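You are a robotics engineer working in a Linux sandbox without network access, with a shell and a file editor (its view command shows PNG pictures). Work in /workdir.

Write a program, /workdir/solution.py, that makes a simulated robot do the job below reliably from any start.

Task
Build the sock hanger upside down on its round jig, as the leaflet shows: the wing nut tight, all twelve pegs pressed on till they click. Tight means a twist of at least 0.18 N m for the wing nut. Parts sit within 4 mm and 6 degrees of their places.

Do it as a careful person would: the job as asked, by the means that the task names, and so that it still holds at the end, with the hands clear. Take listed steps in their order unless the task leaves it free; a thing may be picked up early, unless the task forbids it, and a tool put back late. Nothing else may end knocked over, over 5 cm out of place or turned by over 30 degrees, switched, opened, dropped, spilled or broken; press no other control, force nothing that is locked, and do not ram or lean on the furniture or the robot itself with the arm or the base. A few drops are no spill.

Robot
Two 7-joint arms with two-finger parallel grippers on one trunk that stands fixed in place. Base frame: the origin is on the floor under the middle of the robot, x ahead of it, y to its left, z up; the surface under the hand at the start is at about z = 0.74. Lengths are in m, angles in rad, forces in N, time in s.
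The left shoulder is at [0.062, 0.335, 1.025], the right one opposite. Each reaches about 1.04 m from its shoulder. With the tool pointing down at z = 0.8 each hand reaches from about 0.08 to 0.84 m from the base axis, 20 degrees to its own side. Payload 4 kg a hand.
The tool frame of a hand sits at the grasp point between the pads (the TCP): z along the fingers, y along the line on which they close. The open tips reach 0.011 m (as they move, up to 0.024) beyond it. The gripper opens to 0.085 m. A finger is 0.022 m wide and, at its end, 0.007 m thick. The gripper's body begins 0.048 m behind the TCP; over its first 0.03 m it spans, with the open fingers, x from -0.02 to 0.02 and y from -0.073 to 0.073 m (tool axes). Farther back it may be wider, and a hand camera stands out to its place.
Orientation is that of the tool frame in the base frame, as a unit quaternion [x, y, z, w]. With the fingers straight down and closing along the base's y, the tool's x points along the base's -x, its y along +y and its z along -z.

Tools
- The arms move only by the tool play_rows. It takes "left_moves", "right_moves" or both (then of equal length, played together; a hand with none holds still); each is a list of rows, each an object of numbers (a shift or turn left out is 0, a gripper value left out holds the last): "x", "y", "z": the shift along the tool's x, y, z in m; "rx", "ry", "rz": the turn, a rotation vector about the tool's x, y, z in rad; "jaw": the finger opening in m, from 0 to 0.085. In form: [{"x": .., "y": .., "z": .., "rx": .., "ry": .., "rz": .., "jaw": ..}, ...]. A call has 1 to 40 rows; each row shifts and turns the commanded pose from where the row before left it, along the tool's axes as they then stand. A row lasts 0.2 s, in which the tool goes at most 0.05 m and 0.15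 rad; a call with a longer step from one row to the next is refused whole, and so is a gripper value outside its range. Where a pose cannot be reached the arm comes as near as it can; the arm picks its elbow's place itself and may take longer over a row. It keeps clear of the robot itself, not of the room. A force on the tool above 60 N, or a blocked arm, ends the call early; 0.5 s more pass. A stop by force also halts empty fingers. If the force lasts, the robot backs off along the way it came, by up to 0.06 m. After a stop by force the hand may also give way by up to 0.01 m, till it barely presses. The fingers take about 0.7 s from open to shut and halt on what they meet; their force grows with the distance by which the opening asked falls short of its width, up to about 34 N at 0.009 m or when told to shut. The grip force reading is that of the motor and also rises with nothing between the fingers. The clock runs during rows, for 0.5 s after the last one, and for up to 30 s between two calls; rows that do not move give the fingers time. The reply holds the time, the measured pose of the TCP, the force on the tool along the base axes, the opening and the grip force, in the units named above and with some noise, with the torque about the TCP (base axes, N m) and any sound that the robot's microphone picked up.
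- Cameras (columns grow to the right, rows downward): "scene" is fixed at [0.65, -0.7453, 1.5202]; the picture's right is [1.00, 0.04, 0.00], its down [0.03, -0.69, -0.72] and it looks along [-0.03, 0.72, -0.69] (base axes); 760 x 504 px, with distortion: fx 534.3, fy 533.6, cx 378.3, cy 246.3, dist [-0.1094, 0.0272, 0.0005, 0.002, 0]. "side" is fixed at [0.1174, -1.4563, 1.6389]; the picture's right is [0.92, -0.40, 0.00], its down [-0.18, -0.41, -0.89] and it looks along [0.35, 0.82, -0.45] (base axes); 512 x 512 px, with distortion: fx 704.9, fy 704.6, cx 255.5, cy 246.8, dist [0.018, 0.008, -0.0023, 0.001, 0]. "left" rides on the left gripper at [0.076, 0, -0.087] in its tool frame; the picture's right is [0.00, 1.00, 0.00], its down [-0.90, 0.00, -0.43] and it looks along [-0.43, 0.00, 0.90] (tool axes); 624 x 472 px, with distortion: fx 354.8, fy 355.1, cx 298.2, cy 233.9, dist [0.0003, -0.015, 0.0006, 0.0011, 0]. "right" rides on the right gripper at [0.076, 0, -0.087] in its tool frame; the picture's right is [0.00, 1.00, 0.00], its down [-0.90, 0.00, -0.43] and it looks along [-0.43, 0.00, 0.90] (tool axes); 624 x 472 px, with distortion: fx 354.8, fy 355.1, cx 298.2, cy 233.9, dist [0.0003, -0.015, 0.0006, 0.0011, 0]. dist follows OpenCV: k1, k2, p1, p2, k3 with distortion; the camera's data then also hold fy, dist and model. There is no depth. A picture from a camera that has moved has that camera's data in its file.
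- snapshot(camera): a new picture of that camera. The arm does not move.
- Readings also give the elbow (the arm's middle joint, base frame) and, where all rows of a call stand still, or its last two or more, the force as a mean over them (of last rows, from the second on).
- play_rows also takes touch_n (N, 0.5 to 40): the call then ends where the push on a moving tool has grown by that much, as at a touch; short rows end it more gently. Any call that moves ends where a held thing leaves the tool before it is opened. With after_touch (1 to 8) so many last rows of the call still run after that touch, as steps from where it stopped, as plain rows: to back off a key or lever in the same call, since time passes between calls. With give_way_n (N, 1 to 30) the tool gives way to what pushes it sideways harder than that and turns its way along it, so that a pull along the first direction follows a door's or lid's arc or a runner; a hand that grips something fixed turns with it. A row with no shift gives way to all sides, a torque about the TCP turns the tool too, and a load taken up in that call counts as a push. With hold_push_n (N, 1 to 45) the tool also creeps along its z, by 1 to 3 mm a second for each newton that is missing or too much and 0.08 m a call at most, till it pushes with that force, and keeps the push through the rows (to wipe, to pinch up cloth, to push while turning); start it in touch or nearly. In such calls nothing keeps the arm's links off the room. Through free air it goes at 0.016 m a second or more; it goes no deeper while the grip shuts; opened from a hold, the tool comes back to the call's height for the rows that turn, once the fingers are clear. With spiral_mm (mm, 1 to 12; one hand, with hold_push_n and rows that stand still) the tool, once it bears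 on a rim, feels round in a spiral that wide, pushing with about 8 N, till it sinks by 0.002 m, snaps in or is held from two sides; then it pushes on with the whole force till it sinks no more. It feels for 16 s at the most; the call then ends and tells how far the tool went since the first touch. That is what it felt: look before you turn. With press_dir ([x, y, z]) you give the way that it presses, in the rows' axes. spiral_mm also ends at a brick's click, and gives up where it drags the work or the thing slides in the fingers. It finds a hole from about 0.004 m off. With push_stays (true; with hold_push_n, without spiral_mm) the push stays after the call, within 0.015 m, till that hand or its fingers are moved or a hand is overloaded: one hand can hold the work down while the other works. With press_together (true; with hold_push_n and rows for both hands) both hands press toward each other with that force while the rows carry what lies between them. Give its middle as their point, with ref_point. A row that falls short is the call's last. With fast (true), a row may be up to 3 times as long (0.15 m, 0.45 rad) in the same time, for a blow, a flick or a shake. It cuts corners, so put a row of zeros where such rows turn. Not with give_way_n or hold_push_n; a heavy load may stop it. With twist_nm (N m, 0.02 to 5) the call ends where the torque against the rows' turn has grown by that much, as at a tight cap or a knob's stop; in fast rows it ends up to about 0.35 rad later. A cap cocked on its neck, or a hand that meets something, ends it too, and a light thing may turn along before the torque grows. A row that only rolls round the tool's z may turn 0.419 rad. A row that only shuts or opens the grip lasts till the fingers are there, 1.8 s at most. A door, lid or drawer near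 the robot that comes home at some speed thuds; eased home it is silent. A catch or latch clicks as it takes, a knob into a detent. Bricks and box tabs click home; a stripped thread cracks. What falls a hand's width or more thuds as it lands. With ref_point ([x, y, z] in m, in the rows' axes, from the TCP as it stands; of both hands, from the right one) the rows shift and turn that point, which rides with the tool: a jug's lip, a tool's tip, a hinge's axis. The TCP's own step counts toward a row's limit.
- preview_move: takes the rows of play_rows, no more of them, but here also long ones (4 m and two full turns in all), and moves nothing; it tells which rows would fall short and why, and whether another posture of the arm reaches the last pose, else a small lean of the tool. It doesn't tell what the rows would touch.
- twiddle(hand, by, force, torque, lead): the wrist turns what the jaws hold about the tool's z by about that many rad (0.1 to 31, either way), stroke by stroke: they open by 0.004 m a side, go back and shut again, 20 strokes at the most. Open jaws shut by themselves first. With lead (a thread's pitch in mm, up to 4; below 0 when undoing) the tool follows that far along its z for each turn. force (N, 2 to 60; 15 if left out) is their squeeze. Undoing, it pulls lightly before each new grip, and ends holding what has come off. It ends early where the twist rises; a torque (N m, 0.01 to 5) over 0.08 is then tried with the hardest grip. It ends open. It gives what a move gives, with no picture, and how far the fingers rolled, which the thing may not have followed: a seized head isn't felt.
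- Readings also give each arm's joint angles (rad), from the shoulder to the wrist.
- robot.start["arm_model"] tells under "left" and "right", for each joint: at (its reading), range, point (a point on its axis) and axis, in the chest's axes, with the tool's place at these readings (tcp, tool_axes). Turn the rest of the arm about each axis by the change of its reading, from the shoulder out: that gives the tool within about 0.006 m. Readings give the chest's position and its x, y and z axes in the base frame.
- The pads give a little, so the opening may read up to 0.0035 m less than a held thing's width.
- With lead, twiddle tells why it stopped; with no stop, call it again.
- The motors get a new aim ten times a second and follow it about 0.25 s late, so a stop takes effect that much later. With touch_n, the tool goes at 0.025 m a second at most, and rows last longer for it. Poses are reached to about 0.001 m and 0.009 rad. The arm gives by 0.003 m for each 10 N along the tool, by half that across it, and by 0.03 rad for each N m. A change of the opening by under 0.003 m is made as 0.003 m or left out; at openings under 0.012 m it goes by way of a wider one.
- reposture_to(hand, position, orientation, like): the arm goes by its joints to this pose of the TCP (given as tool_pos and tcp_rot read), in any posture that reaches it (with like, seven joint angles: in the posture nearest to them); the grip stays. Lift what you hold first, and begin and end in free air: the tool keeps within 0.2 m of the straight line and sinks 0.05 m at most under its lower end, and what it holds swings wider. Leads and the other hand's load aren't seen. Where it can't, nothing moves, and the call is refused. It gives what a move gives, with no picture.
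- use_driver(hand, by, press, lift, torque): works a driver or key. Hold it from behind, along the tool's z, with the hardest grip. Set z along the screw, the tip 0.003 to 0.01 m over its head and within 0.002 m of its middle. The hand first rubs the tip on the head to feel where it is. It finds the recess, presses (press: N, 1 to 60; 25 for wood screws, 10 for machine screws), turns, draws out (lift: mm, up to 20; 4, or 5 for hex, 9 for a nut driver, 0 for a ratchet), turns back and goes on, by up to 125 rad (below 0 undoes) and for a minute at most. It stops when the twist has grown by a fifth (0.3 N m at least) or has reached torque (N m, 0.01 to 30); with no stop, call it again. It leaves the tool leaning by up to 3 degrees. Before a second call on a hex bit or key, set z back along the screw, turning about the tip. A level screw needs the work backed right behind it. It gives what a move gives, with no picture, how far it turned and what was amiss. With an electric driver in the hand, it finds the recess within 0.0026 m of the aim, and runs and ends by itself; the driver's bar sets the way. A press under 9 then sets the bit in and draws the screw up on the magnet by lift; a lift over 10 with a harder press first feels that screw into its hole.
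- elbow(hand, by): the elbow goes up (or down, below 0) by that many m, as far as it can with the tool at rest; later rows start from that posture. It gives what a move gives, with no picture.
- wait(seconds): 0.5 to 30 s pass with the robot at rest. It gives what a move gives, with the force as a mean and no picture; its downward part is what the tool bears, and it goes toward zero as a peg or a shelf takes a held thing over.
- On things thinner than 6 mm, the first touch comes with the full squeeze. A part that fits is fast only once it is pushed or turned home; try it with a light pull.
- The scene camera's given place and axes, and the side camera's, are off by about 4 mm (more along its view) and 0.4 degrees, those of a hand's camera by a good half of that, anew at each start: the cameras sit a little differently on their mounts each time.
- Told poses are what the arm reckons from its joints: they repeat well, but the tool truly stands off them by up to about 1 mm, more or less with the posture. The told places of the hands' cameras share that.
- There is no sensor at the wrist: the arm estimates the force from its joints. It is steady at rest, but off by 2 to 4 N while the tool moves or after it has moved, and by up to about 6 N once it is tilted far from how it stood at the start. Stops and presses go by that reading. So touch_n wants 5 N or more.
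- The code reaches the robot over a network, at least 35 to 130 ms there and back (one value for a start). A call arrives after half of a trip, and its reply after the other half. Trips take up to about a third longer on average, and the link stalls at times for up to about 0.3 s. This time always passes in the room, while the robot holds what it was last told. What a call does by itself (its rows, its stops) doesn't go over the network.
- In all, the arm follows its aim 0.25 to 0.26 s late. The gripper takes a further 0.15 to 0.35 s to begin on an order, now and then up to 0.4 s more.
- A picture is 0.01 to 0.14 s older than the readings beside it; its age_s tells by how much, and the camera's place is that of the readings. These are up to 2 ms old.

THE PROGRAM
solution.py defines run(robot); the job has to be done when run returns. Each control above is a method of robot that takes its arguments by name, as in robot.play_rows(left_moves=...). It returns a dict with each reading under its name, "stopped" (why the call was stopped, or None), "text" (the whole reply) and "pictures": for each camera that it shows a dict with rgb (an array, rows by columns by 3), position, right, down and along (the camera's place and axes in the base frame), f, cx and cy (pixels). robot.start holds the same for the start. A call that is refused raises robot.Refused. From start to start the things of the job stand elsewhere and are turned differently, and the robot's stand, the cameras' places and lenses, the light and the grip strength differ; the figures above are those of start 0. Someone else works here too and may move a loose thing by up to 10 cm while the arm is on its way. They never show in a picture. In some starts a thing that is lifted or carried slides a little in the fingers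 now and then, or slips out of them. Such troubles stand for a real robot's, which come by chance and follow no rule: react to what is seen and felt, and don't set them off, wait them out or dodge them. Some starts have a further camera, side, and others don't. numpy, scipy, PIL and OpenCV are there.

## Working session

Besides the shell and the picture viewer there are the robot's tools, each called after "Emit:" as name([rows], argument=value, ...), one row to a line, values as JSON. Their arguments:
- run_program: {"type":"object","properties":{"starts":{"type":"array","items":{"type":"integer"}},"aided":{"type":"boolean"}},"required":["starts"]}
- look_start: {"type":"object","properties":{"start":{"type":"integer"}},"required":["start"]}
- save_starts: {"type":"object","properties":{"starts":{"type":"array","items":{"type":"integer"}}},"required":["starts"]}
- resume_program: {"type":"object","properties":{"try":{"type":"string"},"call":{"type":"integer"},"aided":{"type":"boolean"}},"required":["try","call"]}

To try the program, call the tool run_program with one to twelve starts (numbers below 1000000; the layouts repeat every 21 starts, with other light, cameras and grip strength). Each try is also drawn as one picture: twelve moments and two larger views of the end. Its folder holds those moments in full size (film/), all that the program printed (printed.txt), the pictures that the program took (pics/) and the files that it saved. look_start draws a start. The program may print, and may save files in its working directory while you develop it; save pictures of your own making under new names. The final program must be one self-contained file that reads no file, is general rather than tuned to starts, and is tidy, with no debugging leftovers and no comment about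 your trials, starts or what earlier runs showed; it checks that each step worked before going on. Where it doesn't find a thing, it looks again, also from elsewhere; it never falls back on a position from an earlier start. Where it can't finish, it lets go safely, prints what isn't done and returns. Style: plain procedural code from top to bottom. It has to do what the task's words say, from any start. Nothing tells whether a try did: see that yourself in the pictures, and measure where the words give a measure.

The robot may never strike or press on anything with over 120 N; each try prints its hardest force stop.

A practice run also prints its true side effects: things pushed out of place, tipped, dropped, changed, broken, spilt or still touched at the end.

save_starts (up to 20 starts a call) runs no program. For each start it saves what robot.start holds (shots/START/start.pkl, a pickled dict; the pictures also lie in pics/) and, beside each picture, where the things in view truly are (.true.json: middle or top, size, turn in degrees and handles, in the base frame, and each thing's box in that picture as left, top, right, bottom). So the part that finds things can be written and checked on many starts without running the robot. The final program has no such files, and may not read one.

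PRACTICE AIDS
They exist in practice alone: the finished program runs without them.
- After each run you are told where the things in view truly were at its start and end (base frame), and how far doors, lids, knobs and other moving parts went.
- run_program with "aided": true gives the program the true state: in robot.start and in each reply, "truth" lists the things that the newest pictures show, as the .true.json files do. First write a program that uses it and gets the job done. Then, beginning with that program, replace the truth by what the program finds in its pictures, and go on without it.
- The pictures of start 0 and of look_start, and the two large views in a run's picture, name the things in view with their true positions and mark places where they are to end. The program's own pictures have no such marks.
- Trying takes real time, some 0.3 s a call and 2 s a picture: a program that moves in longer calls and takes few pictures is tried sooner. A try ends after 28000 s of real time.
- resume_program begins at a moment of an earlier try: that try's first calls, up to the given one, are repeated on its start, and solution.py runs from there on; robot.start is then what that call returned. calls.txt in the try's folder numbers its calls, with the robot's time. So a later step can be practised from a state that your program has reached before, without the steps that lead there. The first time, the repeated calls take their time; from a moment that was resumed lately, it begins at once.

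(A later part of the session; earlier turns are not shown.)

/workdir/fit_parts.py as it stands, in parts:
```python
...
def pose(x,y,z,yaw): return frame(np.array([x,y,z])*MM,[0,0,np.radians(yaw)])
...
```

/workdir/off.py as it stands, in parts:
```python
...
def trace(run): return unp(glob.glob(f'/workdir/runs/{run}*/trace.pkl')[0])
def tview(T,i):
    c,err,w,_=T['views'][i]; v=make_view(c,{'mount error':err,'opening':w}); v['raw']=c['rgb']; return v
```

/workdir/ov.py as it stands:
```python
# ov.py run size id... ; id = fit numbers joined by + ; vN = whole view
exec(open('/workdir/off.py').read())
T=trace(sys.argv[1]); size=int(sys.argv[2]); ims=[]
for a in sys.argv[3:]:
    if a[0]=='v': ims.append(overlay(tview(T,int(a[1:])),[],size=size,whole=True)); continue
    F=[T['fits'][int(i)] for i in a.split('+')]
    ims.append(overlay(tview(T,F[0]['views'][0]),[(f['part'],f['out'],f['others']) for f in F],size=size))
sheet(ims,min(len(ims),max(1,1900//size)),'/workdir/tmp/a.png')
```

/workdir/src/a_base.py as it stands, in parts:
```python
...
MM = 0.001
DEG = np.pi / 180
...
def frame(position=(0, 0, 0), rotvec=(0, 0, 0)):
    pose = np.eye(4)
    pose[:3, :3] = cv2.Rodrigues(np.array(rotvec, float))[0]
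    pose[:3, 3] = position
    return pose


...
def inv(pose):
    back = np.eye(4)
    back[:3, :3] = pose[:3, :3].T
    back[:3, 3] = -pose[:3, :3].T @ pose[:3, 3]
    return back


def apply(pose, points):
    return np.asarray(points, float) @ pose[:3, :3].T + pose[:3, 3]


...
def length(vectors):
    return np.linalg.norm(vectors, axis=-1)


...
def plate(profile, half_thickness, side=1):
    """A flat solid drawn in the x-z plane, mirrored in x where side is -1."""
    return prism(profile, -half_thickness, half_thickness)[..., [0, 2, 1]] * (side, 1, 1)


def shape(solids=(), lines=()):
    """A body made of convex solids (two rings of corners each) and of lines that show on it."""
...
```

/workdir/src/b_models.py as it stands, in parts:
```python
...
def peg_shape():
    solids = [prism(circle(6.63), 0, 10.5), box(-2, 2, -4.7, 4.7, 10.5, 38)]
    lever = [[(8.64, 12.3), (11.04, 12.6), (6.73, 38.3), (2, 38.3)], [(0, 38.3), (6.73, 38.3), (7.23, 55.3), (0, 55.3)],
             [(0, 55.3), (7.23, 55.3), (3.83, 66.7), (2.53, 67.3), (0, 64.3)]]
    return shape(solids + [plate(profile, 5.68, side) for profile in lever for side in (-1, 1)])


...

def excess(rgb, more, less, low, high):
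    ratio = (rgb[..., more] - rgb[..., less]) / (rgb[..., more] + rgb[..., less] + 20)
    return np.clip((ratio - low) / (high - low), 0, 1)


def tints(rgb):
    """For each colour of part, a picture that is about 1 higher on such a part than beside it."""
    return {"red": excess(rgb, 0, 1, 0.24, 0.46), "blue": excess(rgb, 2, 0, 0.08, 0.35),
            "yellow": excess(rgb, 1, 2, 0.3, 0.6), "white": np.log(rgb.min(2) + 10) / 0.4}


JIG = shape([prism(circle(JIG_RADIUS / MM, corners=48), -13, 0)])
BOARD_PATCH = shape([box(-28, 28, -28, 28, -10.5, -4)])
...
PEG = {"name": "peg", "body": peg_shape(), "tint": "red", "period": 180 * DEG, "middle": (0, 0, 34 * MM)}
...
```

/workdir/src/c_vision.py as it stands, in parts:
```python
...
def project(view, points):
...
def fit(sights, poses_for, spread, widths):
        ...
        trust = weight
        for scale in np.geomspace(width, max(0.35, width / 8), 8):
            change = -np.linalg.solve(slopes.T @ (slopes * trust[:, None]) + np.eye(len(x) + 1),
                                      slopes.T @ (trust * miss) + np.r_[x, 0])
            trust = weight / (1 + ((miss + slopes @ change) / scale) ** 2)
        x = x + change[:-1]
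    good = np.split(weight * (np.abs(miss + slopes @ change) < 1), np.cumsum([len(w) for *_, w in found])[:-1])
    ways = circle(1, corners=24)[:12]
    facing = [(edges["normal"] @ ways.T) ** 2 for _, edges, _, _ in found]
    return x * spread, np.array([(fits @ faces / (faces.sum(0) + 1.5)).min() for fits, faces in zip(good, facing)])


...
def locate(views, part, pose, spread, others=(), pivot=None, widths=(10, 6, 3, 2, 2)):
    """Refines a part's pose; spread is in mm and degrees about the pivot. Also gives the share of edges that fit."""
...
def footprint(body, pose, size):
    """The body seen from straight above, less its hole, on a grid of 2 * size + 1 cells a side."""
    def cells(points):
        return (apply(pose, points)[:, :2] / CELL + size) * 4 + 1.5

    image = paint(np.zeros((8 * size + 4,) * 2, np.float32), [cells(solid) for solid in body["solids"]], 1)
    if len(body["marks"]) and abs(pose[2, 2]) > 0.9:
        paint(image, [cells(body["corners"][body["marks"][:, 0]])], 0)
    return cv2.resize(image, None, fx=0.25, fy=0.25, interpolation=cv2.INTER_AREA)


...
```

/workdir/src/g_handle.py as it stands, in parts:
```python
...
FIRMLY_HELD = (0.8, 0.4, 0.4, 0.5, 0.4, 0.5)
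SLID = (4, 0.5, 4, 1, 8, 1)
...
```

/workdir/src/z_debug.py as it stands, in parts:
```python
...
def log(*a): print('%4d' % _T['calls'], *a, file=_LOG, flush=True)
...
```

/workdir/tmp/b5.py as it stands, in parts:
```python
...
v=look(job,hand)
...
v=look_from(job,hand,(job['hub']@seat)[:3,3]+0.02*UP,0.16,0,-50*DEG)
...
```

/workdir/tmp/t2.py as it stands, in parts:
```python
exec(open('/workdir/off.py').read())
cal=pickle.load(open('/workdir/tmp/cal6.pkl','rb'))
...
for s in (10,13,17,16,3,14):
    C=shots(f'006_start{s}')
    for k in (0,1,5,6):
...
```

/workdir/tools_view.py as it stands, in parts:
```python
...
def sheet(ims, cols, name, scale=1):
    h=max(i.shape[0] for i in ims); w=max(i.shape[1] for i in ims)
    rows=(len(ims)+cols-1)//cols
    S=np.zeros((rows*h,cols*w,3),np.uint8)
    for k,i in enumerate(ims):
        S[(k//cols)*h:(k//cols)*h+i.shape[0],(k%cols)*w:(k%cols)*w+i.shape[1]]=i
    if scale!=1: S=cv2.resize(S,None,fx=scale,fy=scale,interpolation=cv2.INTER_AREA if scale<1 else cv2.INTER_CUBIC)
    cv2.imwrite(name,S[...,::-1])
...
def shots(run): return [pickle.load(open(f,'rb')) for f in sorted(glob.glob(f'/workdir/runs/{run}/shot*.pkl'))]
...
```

```bash
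cd /workdir && grep 'fit#.* wing nut  ' runs/018_start0/log.txt | awk 'NR%3==1' | cut -c1-85 | head -20; cut -c1-190 runs/018_start0/log.txt | sed -n '/the torque\|stopped/,$p' | awk '/fit#.*arm held/{n++; if(n%3!=1 && n<19) next} {print}' | head -120
```

```text
 162   fit#0 v0 wing nut  [ 834.2 -235.6  739.9  134.    -0.     0. ] d [-0.2 -0.4 -0
 189   fit#14 v6 wing nut  [685.7   1.7 850.8 -61.4  -0.2  -0. ] d [-0.1  0.1  0.4 -0
 195   fit#17 v7 wing nut  [685.4   0.8 849.3 118.    0.1   0. ] d [-0.3 -0.9 -1.4  0
 201   fit#20 v8 wing nut  [686.5   1.2 848.9 118.4   0.1   0.1] d [ 1.   0.4 -0.6  0
 207   fit#23 v9 wing nut  [686.4   1.4 848.3 118.7   0.1   0.1] d [-0.1  0.3 -0.7  0
 213   fit#26 v10 wing nut  [686.6   1.1 847.9 118.    0.1   0.1] d [ 0.2 -0.3 -0.4  
 219   fit#29 v11 wing nut  [686.7  -0.3 847.3 118.    0.1   0. ] d [ 0.  -1.4 -0.6  
 225   fit#32 v12 wing nut  [686.5  -0.5 846.9 117.6   0.1   0. ] d [-0.1 -0.2 -0.3 -
 231   fit#35 v13 wing nut  [686.3  -0.7 846.7 118.1   0.1   0.1] d [-0.2 -0.1 -0.2  
 237   fit#38 v14 wing nut  [686.5  -0.2 846.2 117.6   0.1   0.1] d [ 0.2  0.4 -0.5 -
 243   fit#41 v15 wing nut  [686.5  -0.4 844.5 119.    0.1   0.1] d [-0.  -0.2 -1.8  
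 249   fit#44 v16 wing nut  [686.5  -0.1 843.8 117.8   0.    0. ] d [ 0.   0.4 -0.6 -
 255   fit#47 v17 wing nut  [686.3   0.3 843.2 119.2   0.    0.1] d [-0.2  0.4 -0.6  
 261   fit#50 v18 wing nut  [686.    0.2 842.6 118.4   0.1   0. ] d [-0.3 -0.2 -0.6  
 272   fit#53 v19 wing nut  [ 685.4    1.8  842.1 -125.1    0.1    0. ] d [-0.6  1.6 
 265     play r 9 [ 685.6    1.2  868.8 -125.6   -0.2   -0.3] F [-0.7, -1.5, 0.8] Mz 0.04 w 16.7 j7 0.492 t 479.8 {'twist_nm': 0.35} stopped in row 4 (right hand): the torque grew by the amo
 266     play r 5 [ 685.6    2.6  868.6 -131.    -0.2   -0.2] F [0.1, 0.8, 1.0] Mz -0.05 w 16.7 j7 0.4 t 481.4   
 267     play r 5 [ 685.4    2.4  868.6 -136.3   -0.2   -0.2] F [-1.4, -0.9, 1.0] Mz 0.34 w 17.3 j7 0.309 t 483.0   
 268     play r 5 [ 685.4    2.3  868.5 -141.9   -0.3   -0.3] F [0.3, -1.2, 0.2] Mz 0.39 w 17.3 j7 0.211 t 484.6   
 269     play r 5 [ 685.5    2.4  868.6 -147.4    0.    -0.4] F [-2.3, -1.4, 0.4] Mz 0.45 w 17.6 j7 0.117 t 486.2   
 270     play r 5 [ 685.4    2.4  868.6 -153.1   -0.1   -0.2] F [-1.1, -1.4, 0.8] Mz 0.62 w 17.6 j7 0.017 t 487.8   
 271     play r 1 [ 685.5    2.3  868.6 -154.1   -0.1   -0.2] F [0.9, -1.2, 0.9] Mz 0.06 w 56.3 j7 0.0 t 489.2   
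 272   fit#53 v19 wing nut  [ 685.4    1.8  842.1 -125.1    0.1    0. ] d [-0.6  1.6 -0.5 27.9 -0.1  0. ] share 0.50
 272   fit#54 v19 wing nut  [ 685.7    1.9  842.4 -177.7    0.     0. ] d [-0.3  1.7 -0.2  0.4 -0.  -0. ] share 0.16
 272   fit#55 v19 wing nut  [ 685.4    1.8  842.1 -125.1    0.1    0. ] d [-0.6  1.6 -0.4  3.  -0.1  0.1] share 0.49
 273     play r 14 [622.6  40.5 972.2 147.9 -21.8  -0.1] F [-1.7, -0.1, 0.8] Mz 0.07 w 85.1 j7 -1.171 t 492.7   
 275     play r 24 [681.6 -72.1 969.4 -92.1 -22.1  -0. ] F [-0.7, -1.3, 0.2] Mz 0.02 w 85.1 j7 1.285 t 498.3   
 276   fit#56 v20 hub  [685.2   1.7 823.2  29.3   0.1  -0.3] d [-0.2 -0.1  0.5 -0.1 -0.  -0. ] share 0.84
 276   fit#57 v20 hub  [685.2   1.7 823.1  29.6   0.1  -0.3] d [-0.1 -0.1  0.4  0.2  0.  -0. ] share 0.88
 276   fit#58 v20 arm held [702.3  -9.2 823.3 -30.6  -0.1  -0.1] d [-0.8 -0.8  0.1 -0.2  0.1  0.1] share 0.42
 276   fit#61 v20 arm held [686.5  21.8 823.   88.3   0.5  -0.1] d [-0.9 -1.2 -0.  -1.3  0.2 -0. ] share 0.40
 276   fit#64 v20 arm held [702.5  10.4 823.9  27.8  -0.   -0.3] d [-1.7 -1.   0.8 -1.8 -0.1 -0. ] share 0.67
 276   fit#67 v20 arm held [ 668.3   -7.7  823.9 -151.9   -0.2    0.3] d [-1.6 -0.2  0.8 -1.5 -0.1  0. ] share 0.74
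 276   fit#70 v20 arm held [684.6 -19.  823.1 -92.3  -0.2   0.1] d [-0.3 -0.6 -0.1 -1.9  0.1  0. ] share 0.40
 276   fit#73 v20 arm held [668.5  12.6 823.3 146.1   0.2   0.1] d [-1.  -0.9  0.3 -3.5  0.  -0.1] share 0.80
 276 > fetch right peg
 276 > close_on right peg 
 277     play r 33 [ 555.3 -287.4  865.2   89.7  -24.8    0.6] F [-1.0, 1.9, 1.8] Mz 0.15 w 28.1 j7 -1.641 t 507.3   
 278   fit#76 v22 peg  [ 555.2 -314.   750.5   90.3   -0.     0. ] d [-0.5  0.1  0.   1.2  0.   0. ] share 0.89
 279     play r 3 [ 555.2 -293.1  851.1   89.9  -24.9    0.1] F [-0.3, 2.5, 1.9] Mz 0.04 w 28.1 j7 -1.632 t 508.8   
 280     play r 3 [ 555.3 -306.4  823.    90.4  -24.9    0. ] F [-0.5, 1.4, 1.1] Mz 0.05 w 28.1 j7 -1.609 t 511.0 {'touch_n': 14}  
 281     play r 3 [ 555.7 -308.4  818.9   90.3  -25.2   -0. ] F [-0.5, 2.2, 0.8] Mz 0.13 w 28.1 j7 -1.613 t 512.2   
 282     play r 1 [ 555.7 -308.4  819.    90.4  -25.3   -0.1] F [-0.5, 2.2, 0.9] Mz 0.11 w 12.1 j7 -1.613 t 513.6   
 283     play r 9 [ 554.7 -308.3  941.7   90.4  -24.9    0. ] F [-0.3, 2.2, 1.6] Mz -0.04 w 12.1 j7 -1.571 t 516.0   
 283 > line_up right arm
 284     play r 24 [ 753.9   38.   942.2 -152.2  -25.3    0.2] F [-1.7, -0.8, 0.4] Mz 0.11 w 12.1 j7 0.047 t 521.5   
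 285   fit#77 v23 peg held [ 759.2   39.7  874.  -152.2   -1.6    0.5] d [ 0.8  0.1  0.3 -0.2 -2.  -0.2] share 0.18
 285   fit#78 v23 peg held [ 760.    40.5  873.9 -152.3   -0.1    0.3] d [ 0.4  0.   0.2 -0.  -0.5 -0. ] share 0.00
 285   fit#79 v23 arm  [702.8  10.6 824.   27.7  -0.   -0.3] d [ 0.2  0.2  0.1 -0.1 -0.   0. ] share 0.82
 286     play r 5 [ 753.    37.9  916.2 -152.   -24.6    0.5] F [-1.0, -1.8, 0.4] Mz 0.12 w 12.1 j7 0.047 t 523.2   
 287   fit#80 v24 peg held [ 758.1   39.3  847.5 -152.3   -2.1    0.6] d [ 0.5  0.1  0.7 -0.1 -1.8 -0.1] share 0.16
 287   fit#81 v24 peg held [ 759.4   40.1  848.  -152.3   -0.5    0.5] d [ 0.7  0.1  0.2 -0.  -0.1 -0. ] share 0.12
 287   fit#82 v24 arm  [702.7  10.6 824.1  27.8  -0.   -0.3] d [-0.1 -0.1  0.1  0.1 -0.   0. ] share 0.84
 288     play r 4 [ 753.2   38.   917.  -152.2  -25.3    0.2] F [-0.8, -1.7, -0.3] Mz 0.1 w 12.1 j7 0.051 t 524.8   
 289     play r 4 [ 753.3   37.9  914.9 -152.2  -25.3    0.2] F [-1.2, -1.9, 1.0] Mz 0.15 w 12.1 j7 0.051 t 526.2   
 289 off [-0.1  0.3 11.4]
 290     play r 4 [ 753.3   37.9  913.1 -152.2  -25.3    0.2] F [-1.7, -1.8, -0.1] Mz 0.11 w 12.1 j7 0.051 t 527.7   
 290 off [-0.1  0.3  9.6]
 291     play r 4 [ 752.1   37.9  911.1 -152.2  -25.3    0.3] F [-1.7, -0.6, 0.3] Mz 0.05 w 12.1 j7 0.051 t 529.0   
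 291 off [-1.3  0.2  7.6]
 292     play r 4 [ 752.    37.8  909.8 -152.2  -25.3    0.2] F [-1.5, -1.6, 1.8] Mz 0.07 w 12.1 j7 0.051 t 530.5   
 292 off [-1.4  0.2  6.3]
 293     play r 4 [ 752.1   37.8  909.1 -152.2  -25.4    0.2] F [-2.1, -1.8, 3.1] Mz 0.08 w 12.1 j7 0.051 t 531.9   
 293 off [-1.2  0.2  5.6]
 294     play r 4 [ 752.1   37.8  908.7 -152.2  -25.4    0.2] F [-2.7, -2.1, 4.4] Mz 0.07 w 12.1 j7 0.051 t 533.3   
 294 off [-1.2  0.2  5.2]
 295     play r 4 [ 752.2   37.8  908.4 -152.2  -25.4    0.2] F [-3.4, -2.5, 6.3] Mz 0.08 w 12.1 j7 0.051 t 534.6   
 295 off [-1.1  0.2  4.9]
 296     play r 4 [ 752.3   38.   907.6 -152.2  -25.4    0.2] F [-3.8, -2.9, 7.3] Mz 0.1 w 12.1 j7 0.052 t 536.1   
 296 off [-1.   0.4  4.1]
 297     play r 4 [ 752.2   37.9  907.1 -152.2  -25.5    0.3] F [-4.4, -3.0, 9.4] Mz 0.1 w 12.1 j7 0.052 t 537.5   
 297 off [-1.   0.4  3.6]
 298     play r 4 [ 752.3   38.   906.6 -152.2  -25.5    0.3] F [-4.9, -3.1, 10.2] Mz 0.08 w 12.1 j7 0.051 t 538.9   
 298 off [-0.9  0.5  3.1]
 299     play r 4 [ 752.1   38.   905.8 -152.2  -25.6    0.1] F [-5.2, -2.7, 12.1] Mz 0.08 w 12.1 j7 0.054 t 540.3   
 299 off [-1.1  0.6  2.3]
 300     play r 4 [ 752.4   38.1  902.7 -152.2  -25.5    0.3] F [-3.5, -3.6, 11.0] Mz 0.19 w 12.1 j7 0.052 t 541.7   ['heard: snap']
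 300 off [-0.8  0.6 -0.8]
 301     play r 4 [ 752.5   38.1  902.7 -152.2  -25.6    0.1] F [-4.4, -3.4, 13.2] Mz 0.15 w 12.1 j7 0.054 t 543.1   
 301 off [-0.7  0.7 -0.8]
 302     play r 4 [ 752.4   38.   902.6 -152.2  -25.8    0.2] F [-4.2, -3.5, 14.8] Mz 0.19 w 12.1 j7 0.054 t 544.5   
 302 off [-0.5  0.7 -0.9]
 303     play r 4 [ 752.4   38.   902.6 -152.2  -25.9    0.2] F [-4.8, -3.9, 16.6] Mz 0.18 w 12.1 j7 0.054 t 545.9   
 303 off [-0.4  0.7 -0.8]
 304     play r 4 [ 752.6   38.1  902.6 -152.2  -26.     0.3] F [-5.7, -4.3, 18.4] Mz 0.19 w 12.1 j7 0.054 t 547.4   
 304 off [-0.1  0.8 -0.8]
 305   fit#83 v25 peg held [ 759.7   41.7  834.9 -152.4    0.7    0.1] d [ 0.9 -0.2 -0.2  0.1 -0.3  0.1] share 0.40
 305   fit#84 v25 peg held [ 760.1   41.3  834.4 -152.4    1.     0.4] d [ 0.6  0.1  0.1  0.  -0.1 -0.1] share 0.18
 305   fit#85 v25 arm  [703.   11.  824.2  28.   -0.   -0.3] d [ 0.3  0.5  0.1  0.2 -0.   0. ] share 0.84
 305 off [ 0.5  0.4 -1. ]
 305 > let_go right
 306     play r 1 [ 753.2   38.   901.4 -152.2  -25.9    0.2] F [-1.0, -1.3, -1.0] Mz 0.15 w 28.1 j7 0.054 t 549.2   
 307     play r 3 [ 740.6   31.7  911.9 -152.2  -25.1    0.3] F [-1.1, -0.1, -0.2] Mz -0.02 w 28.1 j7 0.054 t 550.4   
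 308   fit#86 v26 peg  [ 759.1   40.4  835.7 -151.8    0.2    0.5] d [ 0.1 -0.5  0.4  0.2 -0.2 -0.2] share 0.02
 309     play r 8 [ 691.4    4.8  870.6 -152.4  -50.    -0.4] F [-1.1, -1.8, -1.0] Mz 0.34 w 85.1 j7 0.147 t 553.9   
 310   fit#87 v27 peg  [ 760.8   41.4  834.9 -153.     2.6    0.4] d [ 1.8  0.5 -0.3 -1.  -2.3  1.1] share 0.89
 310   fit#88 v27 arm  [704.2  11.3 824.7  27.9  -0.   -0.3] d [ 1.2  0.3  0.4 -0.1  0.  -0. ] share 0.19
```

```bash
cd /workdir && python ov.py 018 470 76 78 81 84 86 87 v24 v27
```

```text
(no output)
```

View /workdir/tmp/a.png

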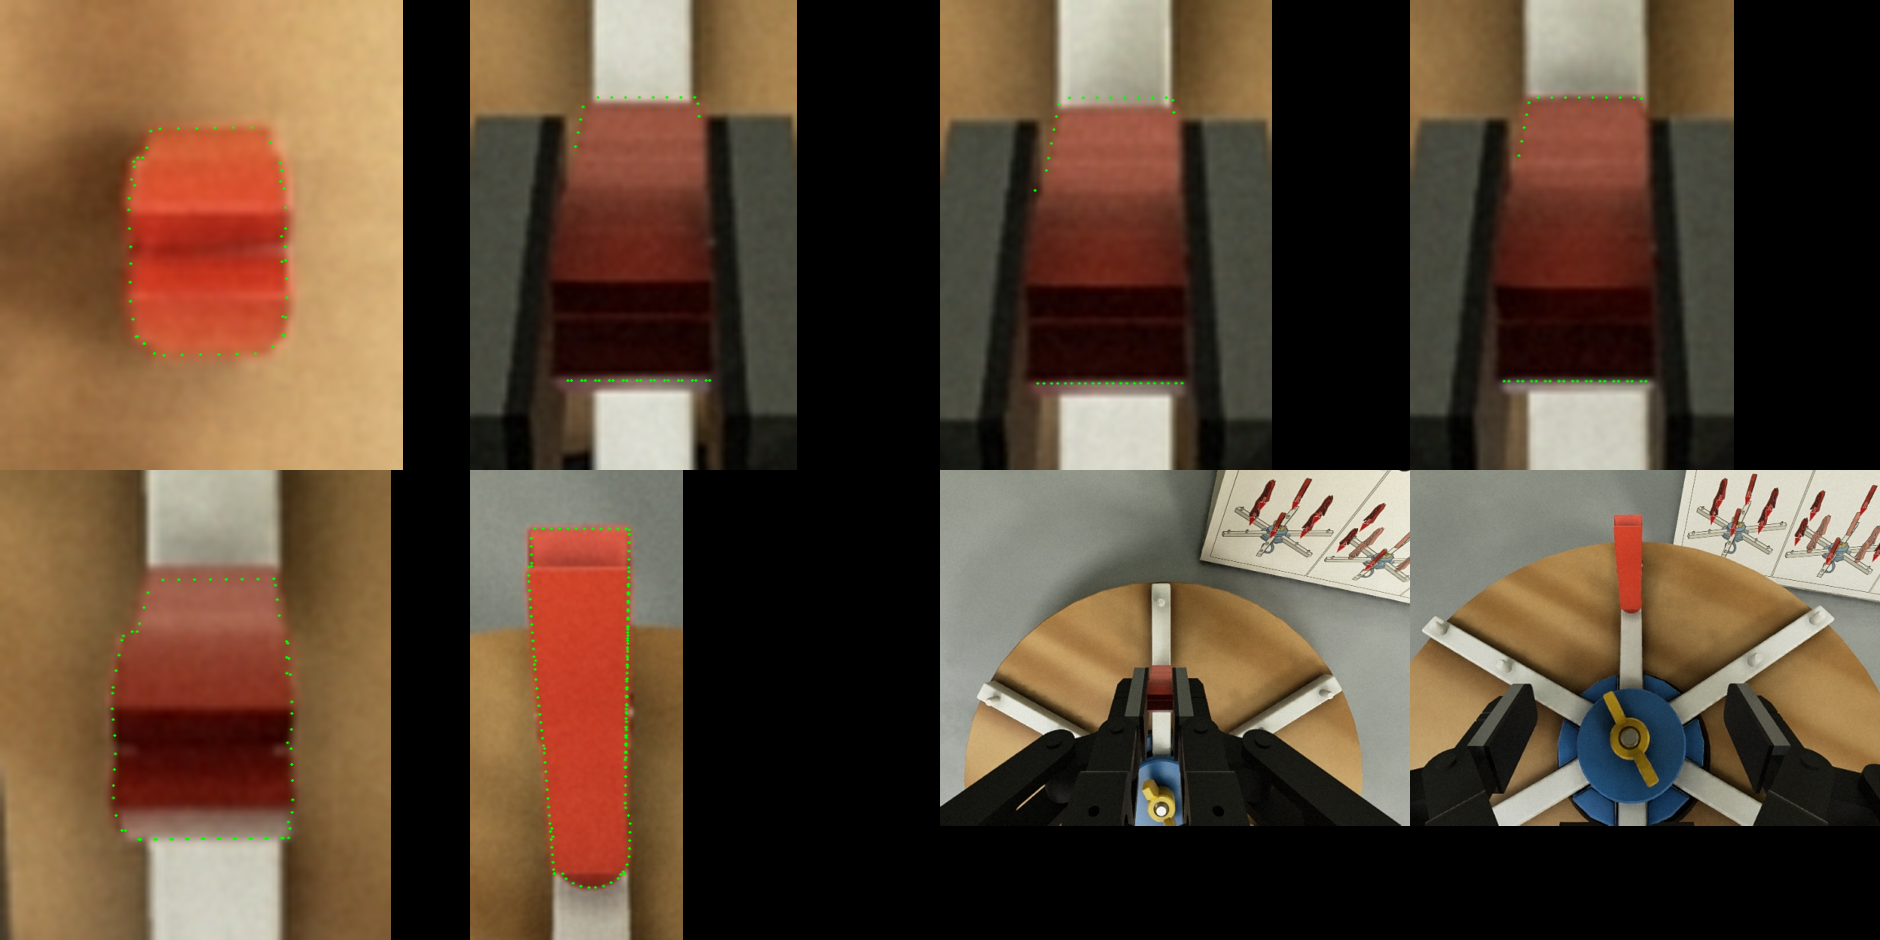

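```bash
cd /workdir && cat tmp/t2.py | head -30; cat > tmp/t4.py <<'E'
exec(open('/workdir/off.py').read())
def red2(rgb):
    r,g,b=rgb[...,0],rgb[...,1],rgb[...,2]
    return np.clip(((r-g-np.maximum(g-b,0))/(r+g+20)-0.04)/0.22,0,1)
T=trace('018'); L=[tview(T,22)['rgb'][100:330,180:420],tview(T,24)['rgb'][170:400,180:420],tview(T,26)['rgb'][150:380,180:420]]
for s in (10,13,17,16,3):
    S=shots(f'006_start{s}')
    best=max(S,key=lambda c:(tints(c['rgb'].astype('f'))['red']>0.9).sum())
    rgb=cv2.GaussianBlur(best['rgb'].astype('f'),(0,0),.6); m=tints(rgb)['red']>0.9; y,x=np.median(np.argwhere(m),0).astype(int); y=np.clip(y,115,357); x=np.clip(x,120,500)
    L.append(rgb[y-115:y+115,x-120:x+120])
g=lambda t:np.repeat((t*255).astype('u1')[...,None],3,2)
sheet([a.astype('u1') for a in L]+[g(tints(a)['red']) for a in L]+[g(red2(a)) for a in L],8,'/workdir/tmp/a.png')
E
python tmp/t4.py
```

```text
exec(open('/workdir/off.py').read())
cal=pickle.load(open('/workdir/tmp/cal6.pkl','rb'))
ims=[]
for s in (10,13,17,16,3,14):
    C=shots(f'006_start{s}')
    for k in (0,1,5,6):
        err,H=cal[s,k//5*5]; v=mkv(C[k],err); it=[]; t=time.time(); txt=''
        for part,floor in ([(ARM,.74)] if k>4 else [(PEG,.7505),(COVER,.74),(NUT,.74)]):
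            txt+=' | '+part['name']+' '
            for pose,q in search(v,part,np.eye(4),floor,[(JIG,H)]):
                m=frame(part['middle'])
                if q>0.3: txt+='%s%.2f '%(np.round(p6(pose@m)[[0,1,3]]).astype(int) if part is not PEG else '(%d)'%(p6(pose)[3]%180), q)
                if q>0.55: it.append((part,pose,[(JIG,H,False)]))
        print(s,k,txt,round(time.time()-t,1))
        if s in(13,17,14): ims.append(overlay(v,it,s=0.8,whole=True))
sheet(ims,4,'/workdir/tmp/b.png')
```

View /workdir/tmp/a.png

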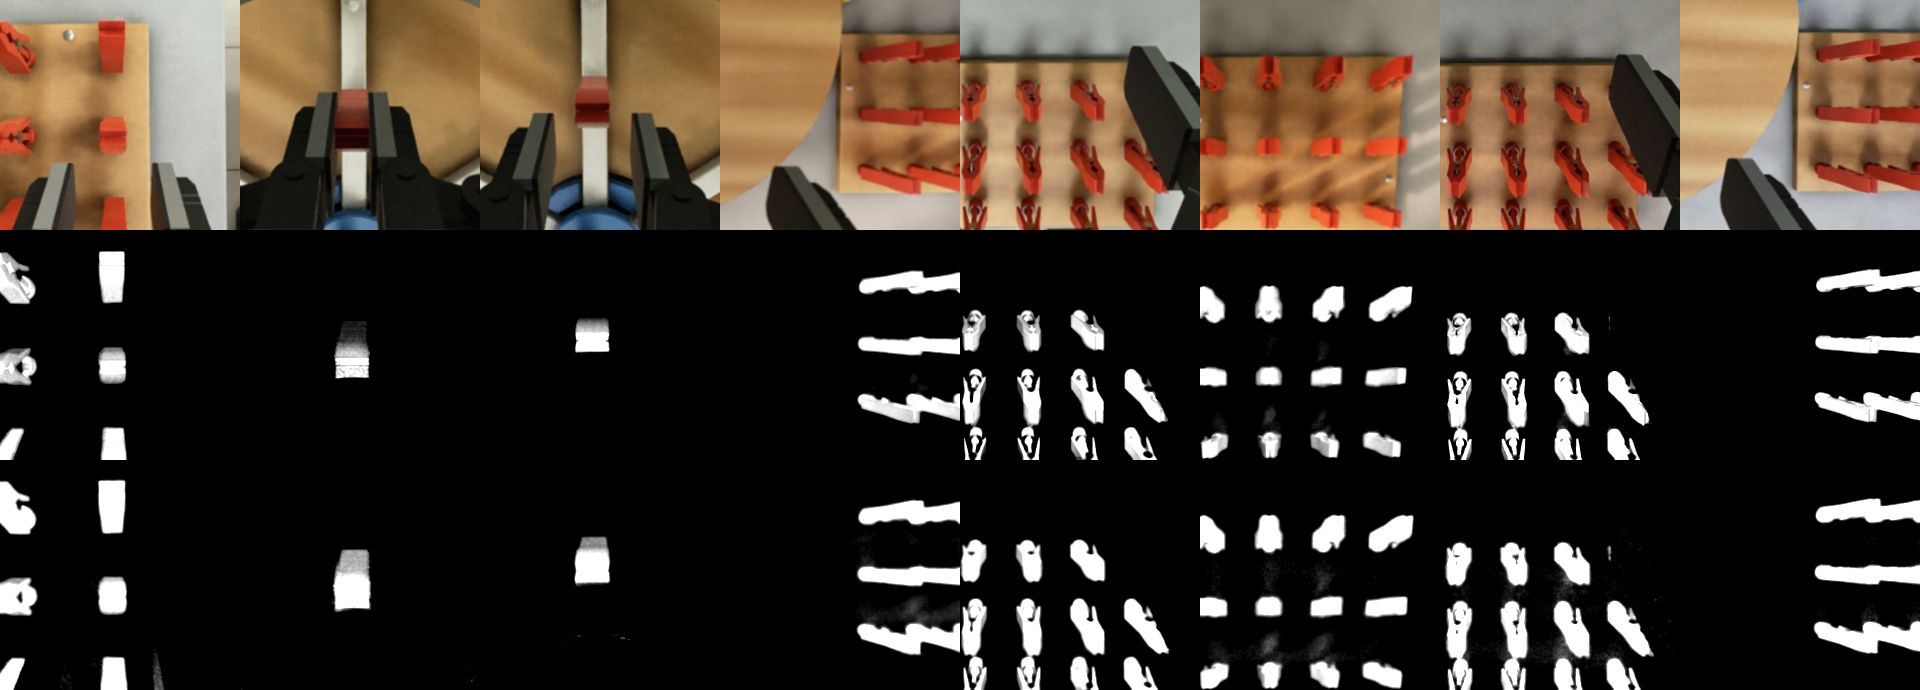

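```bash
cd /workdir && python - <<'E'
s=open('src/b_models.py').read()
a=s.index('def excess'); b=s.index('JIG = shape')
s=s[:a]+'''def excess(more, less, low, high):
    return np.clip(((more - less) / (more + less + 20) - low) / (high - low), 0, 1)


def tints(rgb):
    """For each colour of part, a picture that is about 1 higher on such a part than beside it."""
    red, green, blue = np.moveaxis(rgb, 2, 0)
    return {"red": excess(red, green + np.maximum(green - blue, 0), 0.04, 0.28), "blue": excess(blue, red, 0.08, 0.35),
            "yellow": excess(green, blue, 0.3, 0.6), "white": np.log(rgb.min(2) + 10) / 0.4}


'''+s[b:]
open('src/b_models.py','w').write(s)
E
cat > tmp/t4.py <<'E'
exec(open('/workdir/off.py').read())
from scipy.signal import find_peaks
T=trace('018'); ims=[]
for fi in (76,77,80,86,87):
    f=T['fits'][fi]; v=tview(T,f['views'][0]); pose=f['out'] if fi in (76,87) else f['pose']
    eye=apply(inv(pose),v['camera'][:3,3])/MM
    pts=[(x*s,0,z) for s in (-1,1) for x,z in ((11.04,12.6),(6.73,38.3),(7.23,55.3),(3.83,66.7),(2.53,67.3))]+[(0,0,64.3)]
    px=project(v,apply(pose,np.array(pts)*MM)); o=np.argsort(px[:,1])
    print(fi,'eye',eye,[(pts[i][0],round(float(px[i,1]),1)) for i in o])
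    c=int(px[-1,0]); y0,y1=int(px[:,1].min())-8,int(px[:,1].max())+8
    prof=v['rgb'][y0:y1,c-6:c+7].mean(1); g=length(prof[2:]-prof[:-2]); pk,_=find_peaks(g,height=8)
    print('   edges',[(round(float(y0+1+p+0.5*(g[p-1]-g[p+1])/(g[p-1]-2*g[p]+g[p+1])),1),int(g[p])) for p in pk])
    r=int(px[-1,1])-3; prof=v['rgb'][r-1:r+2,c-35:c+35].mean(0); g=length(prof[2:]-prof[:-2]); pk,_=find_peaks(g,height=12)
    print('   sides',[(round(float(c-35+1+p+0.5*(g[p-1]-g[p+1])/(g[p-1]-2*g[p]+g[p+1])),1),int(g[p])) for p in pk],project(v,apply(pose,np.array([(0,-5.68,66),(0,5.68,66)])*MM))[:,0])
E
python tmp/t4.py
```

```text
76 eye [ -3.2    1.02 223.95] [(-11.04, 216.5), (-7.23, 221.2), (-6.73, 222.9), (-3.83, 228.2), (-2.53, 231.2), (0, 236.8), (2.53, 242.6), (3.83, 245.5), (6.73, 248.6), (7.23, 251.6), (11.04, 253.6)]
   edges [(216.3, 35), (221.9, 11), (230.6, 52), (234.5, 13), (238.2, 24), (242.8, 19), (247.4, 9), (253.8, 30)]
   sides [(279.3, 44), (305.9, 87)] [279.82 305.34]
77 eye [-24.01   1.84 177.67] [(-11.04, 257.9), (-6.73, 274.0), (-7.23, 278.7), (-3.83, 294.5), (-2.53, 299.1), (0, 305.1), (11.04, 305.3), (6.73, 308.2), (2.53, 315.3), (3.83, 319.0), (7.23, 320.5)]
   edges [(253.3, 8), (258.6, 126), (266.9, 11), (277.1, 22), (297.7, 62), (304.0, 19), (306.2, 17), (318.3, 132), (321.1, 145)]
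   sides [(267.1, 71), (272.1, 15), (274.8, 26), (308.5, 17), (315.3, 72)] [273.78 309.8 ]
80 eye [-24.01   1.84 177.67] [(-11.04, 257.9), (-6.73, 274.0), (-7.23, 278.7), (-3.83, 294.5), (-2.53, 299.1), (0, 305.1), (11.04, 305.3), (6.73, 308.2), (2.53, 315.3), (3.83, 319.0), (7.23, 320.5)]
   edges [(252.6, 12), (258.6, 76), (267.0, 11), (272.3, 8), (274.4, 9), (277.2, 24), (280.8, 12), (297.7, 66), (304.0, 19), (306.2, 17), (318.2, 142), (321.0, 132)]
   sides [(267.0, 66), (272.0, 22), (274.7, 32), (308.4, 16), (315.2, 65)] [273.78 309.8 ]
86 eye [ -9.54   2.17 186.13] [(-11.04, 227.8), (-7.23, 237.2), (-6.73, 237.7), (-3.83, 247.9), (-2.53, 251.9), (0, 258.7), (2.53, 267.0), (6.73, 270.0), (3.83, 270.6), (11.04, 273.0), (7.23, 276.4)]
   edges [(225.7, 57), (234.1, 8), (238.2, 23), (252.8, 60), (260.4, 10), (265.8, 13), (271.9, 74), (277.3, 85)]
   sides [(268.1, 14), (274.9, 77), (309.0, 84)] [274.53 308.06]
87 eye [ 90.56   5.07 151.56] [(-3.83, 59.8), (-2.53, 61.3), (2.53, 73.3), (0, 74.7), (3.83, 77.9), (-7.23, 79.2), (7.23, 111.7), (-6.73, 113.3), (6.73, 141.3), (-11.04, 143.5), (11.04, 184.6)]
   edges [(59.2, 60), (69.8, 18), (73.3, 37), (184.7, 34), (189.5, 58)]
   sides [(270.6, 86), (303.1, 12), (307.8, 62)] [271.47 307.  ]
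```

```bash
cd /workdir && python - <<'E'
s=open('src/b_models.py').read()
s=s.replace('''    return shape(solids + [plate(profile, 5.68, side) for profile in lever for side in (-1, 1)])''','''    lips = [[(side * 2.75, -5.3, 67.3), (side * 2.75, 5.3, 67.3)] for side in (-1, 1)]
    return shape(solids + [plate(profile, 5.68, side) for profile in lever for side in (-1, 1)], lips)''')
open('src/b_models.py','w').write(s)
s=open('src/c_vision.py').read()
s=s.replace('''    facing = [(edges["normal"] @ ways.T) ** 2 for _, edges, _, _ in found]
    return x * spread, np.array([(fits @ faces / (faces.sum(0) + 1.5)).min() for fits, faces in zip(good, facing)])''','''    facing = [(edges["normal"] @ ways.T) ** 2 for _, edges, _, _ in found]
    return x * spread, np.array([((fits @ faces + 1.5 * fits.sum() / (len(fits) + 6)) / (faces.sum(0) + 1.5)).min()
                                 for fits, faces in zip(good, facing)])''')
s=s.replace('''    if len(body["marks"]) and abs(pose[2, 2]) > 0.9:''','''    if len(body["marks"]) > 2 and abs(pose[2, 2]) > 0.9:''')
open('src/c_vision.py','w').write(s)
E
cat > tmp/t4.py <<'E'
exec(open('/workdir/off.py').read())
T=trace('018'); rng=np.random.default_rng(0)
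for fi in (77,80,83):
    f=T['fits'][fi]; v=tview(T,f['views'][0]); pose=f['pose']; pv=f['pivot']
    p,s=locate([v],PEG,pose,FIRMLY_HELD,pivot=pv,widths=(6,3,2,2)); print('firm',(inv(pose)@p)[:3,3]/MM,round(s,2))
    for k in range(7):
        d=rng.normal(size=3)*[2,3,5]*(k>0); g=pv@frame((d[0]*MM,0,d[1]*MM),(0,d[2]*DEG,0))@inv(pv)@pose
        p,s=locate([v],PEG,g,SLID,pivot=pv,widths=(30,16,8,4,2,2)); p2,s2=locate([v],PEG,g,FIRMLY_HELD,pivot=pv,widths=(6,3,2,2))
        print('  start',(inv(pose)@g)[:3,3]/MM,'slid',(inv(pose)@p)[:3,3]/MM,round(s,2),'firm',(inv(pose)@p2)[:3,3]/MM,round(s2,2))
E
python tmp/t4.py
```

```text
firm [ 0.27 -0.16  0.03] 0.3
  start [0. 0. 0.] slid [0.28 0.03 1.8 ] 0.32 firm [ 0.27 -0.16  0.03] 0.3
  start [-1.27  0.    1.56] slid [0.24 0.44 2.38] 0.58 firm [-1.15 -0.05  1.51] 0.2
  start [-0.15  0.   -1.35] slid [ 0.34 -0.41  1.11] 0.52 firm [ 1.16 -0.19 -1.67] 0.27
  start [ 2.88 -0.    0.62] slid [0.33 0.6  1.55] 0.57 firm [0.47 0.24 1.12] 0.54
  start [10.53 -0.   -1.01] slid [0.46 0.59 0.12] 0.6 firm [ 9.5   0.08 -0.78] 0.09
  start [ 3.55 -0.    0.89] slid [0.28 0.64 1.94] 0.62 firm [ 0.6  -0.18  1.56] 0.32
  start [-1.44  0.   -2.48] slid [0.41 0.61 0.79] 0.69 firm [ 0.49 -0.22 -3.14] 0.29
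firm [0.26 0.02 0.03] 0.56
  start [ 0. -0.  0.] slid [0.32 0.05 0.59] 0.58 firm [0.26 0.02 0.03] 0.56
  start [1.85 0.   0.65] slid [0.25 0.17 1.86] 0.66 firm [1.77 0.29 0.67] 0.46
  start [1.18 0.   0.47] slid [0.31 0.12 0.59] 0.51 firm [0.04 0.16 0.68] 0.53
  start [ 2.87  0.   -0.27] slid [0.32 0.21 0.84] 0.73 firm [0.45 0.1  0.33] 0.66
  start [-2.98  0.   -0.11] slid [0.31 0.28 1.2 ] 0.7 firm [-1.09  0.06 -0.56] 0.25
  start [-2.46  0.   -0.09] slid [0.34 0.06 0.51] 0.58 firm [-3.8   0.15  0.23] 0.34
  start [-8.45  0.    5.13] slid [0.08 0.07 2.75] 0.7 firm [-9.63 -0.1   5.36] 0.35
firm [-0.87 -0.08  0.03] 0.33
  start [-0.  0. -0.] slid [-0.83  0.67 -3.09] 0.58 firm [-0.87 -0.08  0.03] 0.33
  start [-10.77  -0.    -3.47] slid [-0.66 -0.73 -4.23] 0.54 firm [-10.08   0.22  -3.6 ] 0.2
  start [-6.67 -0.   -2.04] slid [-0.81 -0.68 -3.47] 0.61 firm [-7.07  0.11 -1.99] 0.24
  start [-0.99 -0.   -0.94] slid [-0.82 -0.67 -3.42] 0.62 firm [-3.16  0.09 -0.3 ] 0.41
  start [-0.26 -0.   -2.14] slid [-0.75  0.4  -3.97] 0.44 firm [-1.35  0.5  -1.81] 0.51
  start [ 3.45 -0.    3.92] slid [-0.95 -0.08 -1.88] 0.27 firm [0.7  0.08 4.57] 0.35
  start [-6.15  0.    3.4 ] slid [-0.91 -0.01 -2.16] 0.26 firm [-3.89  0.34  2.79] 0.21
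```

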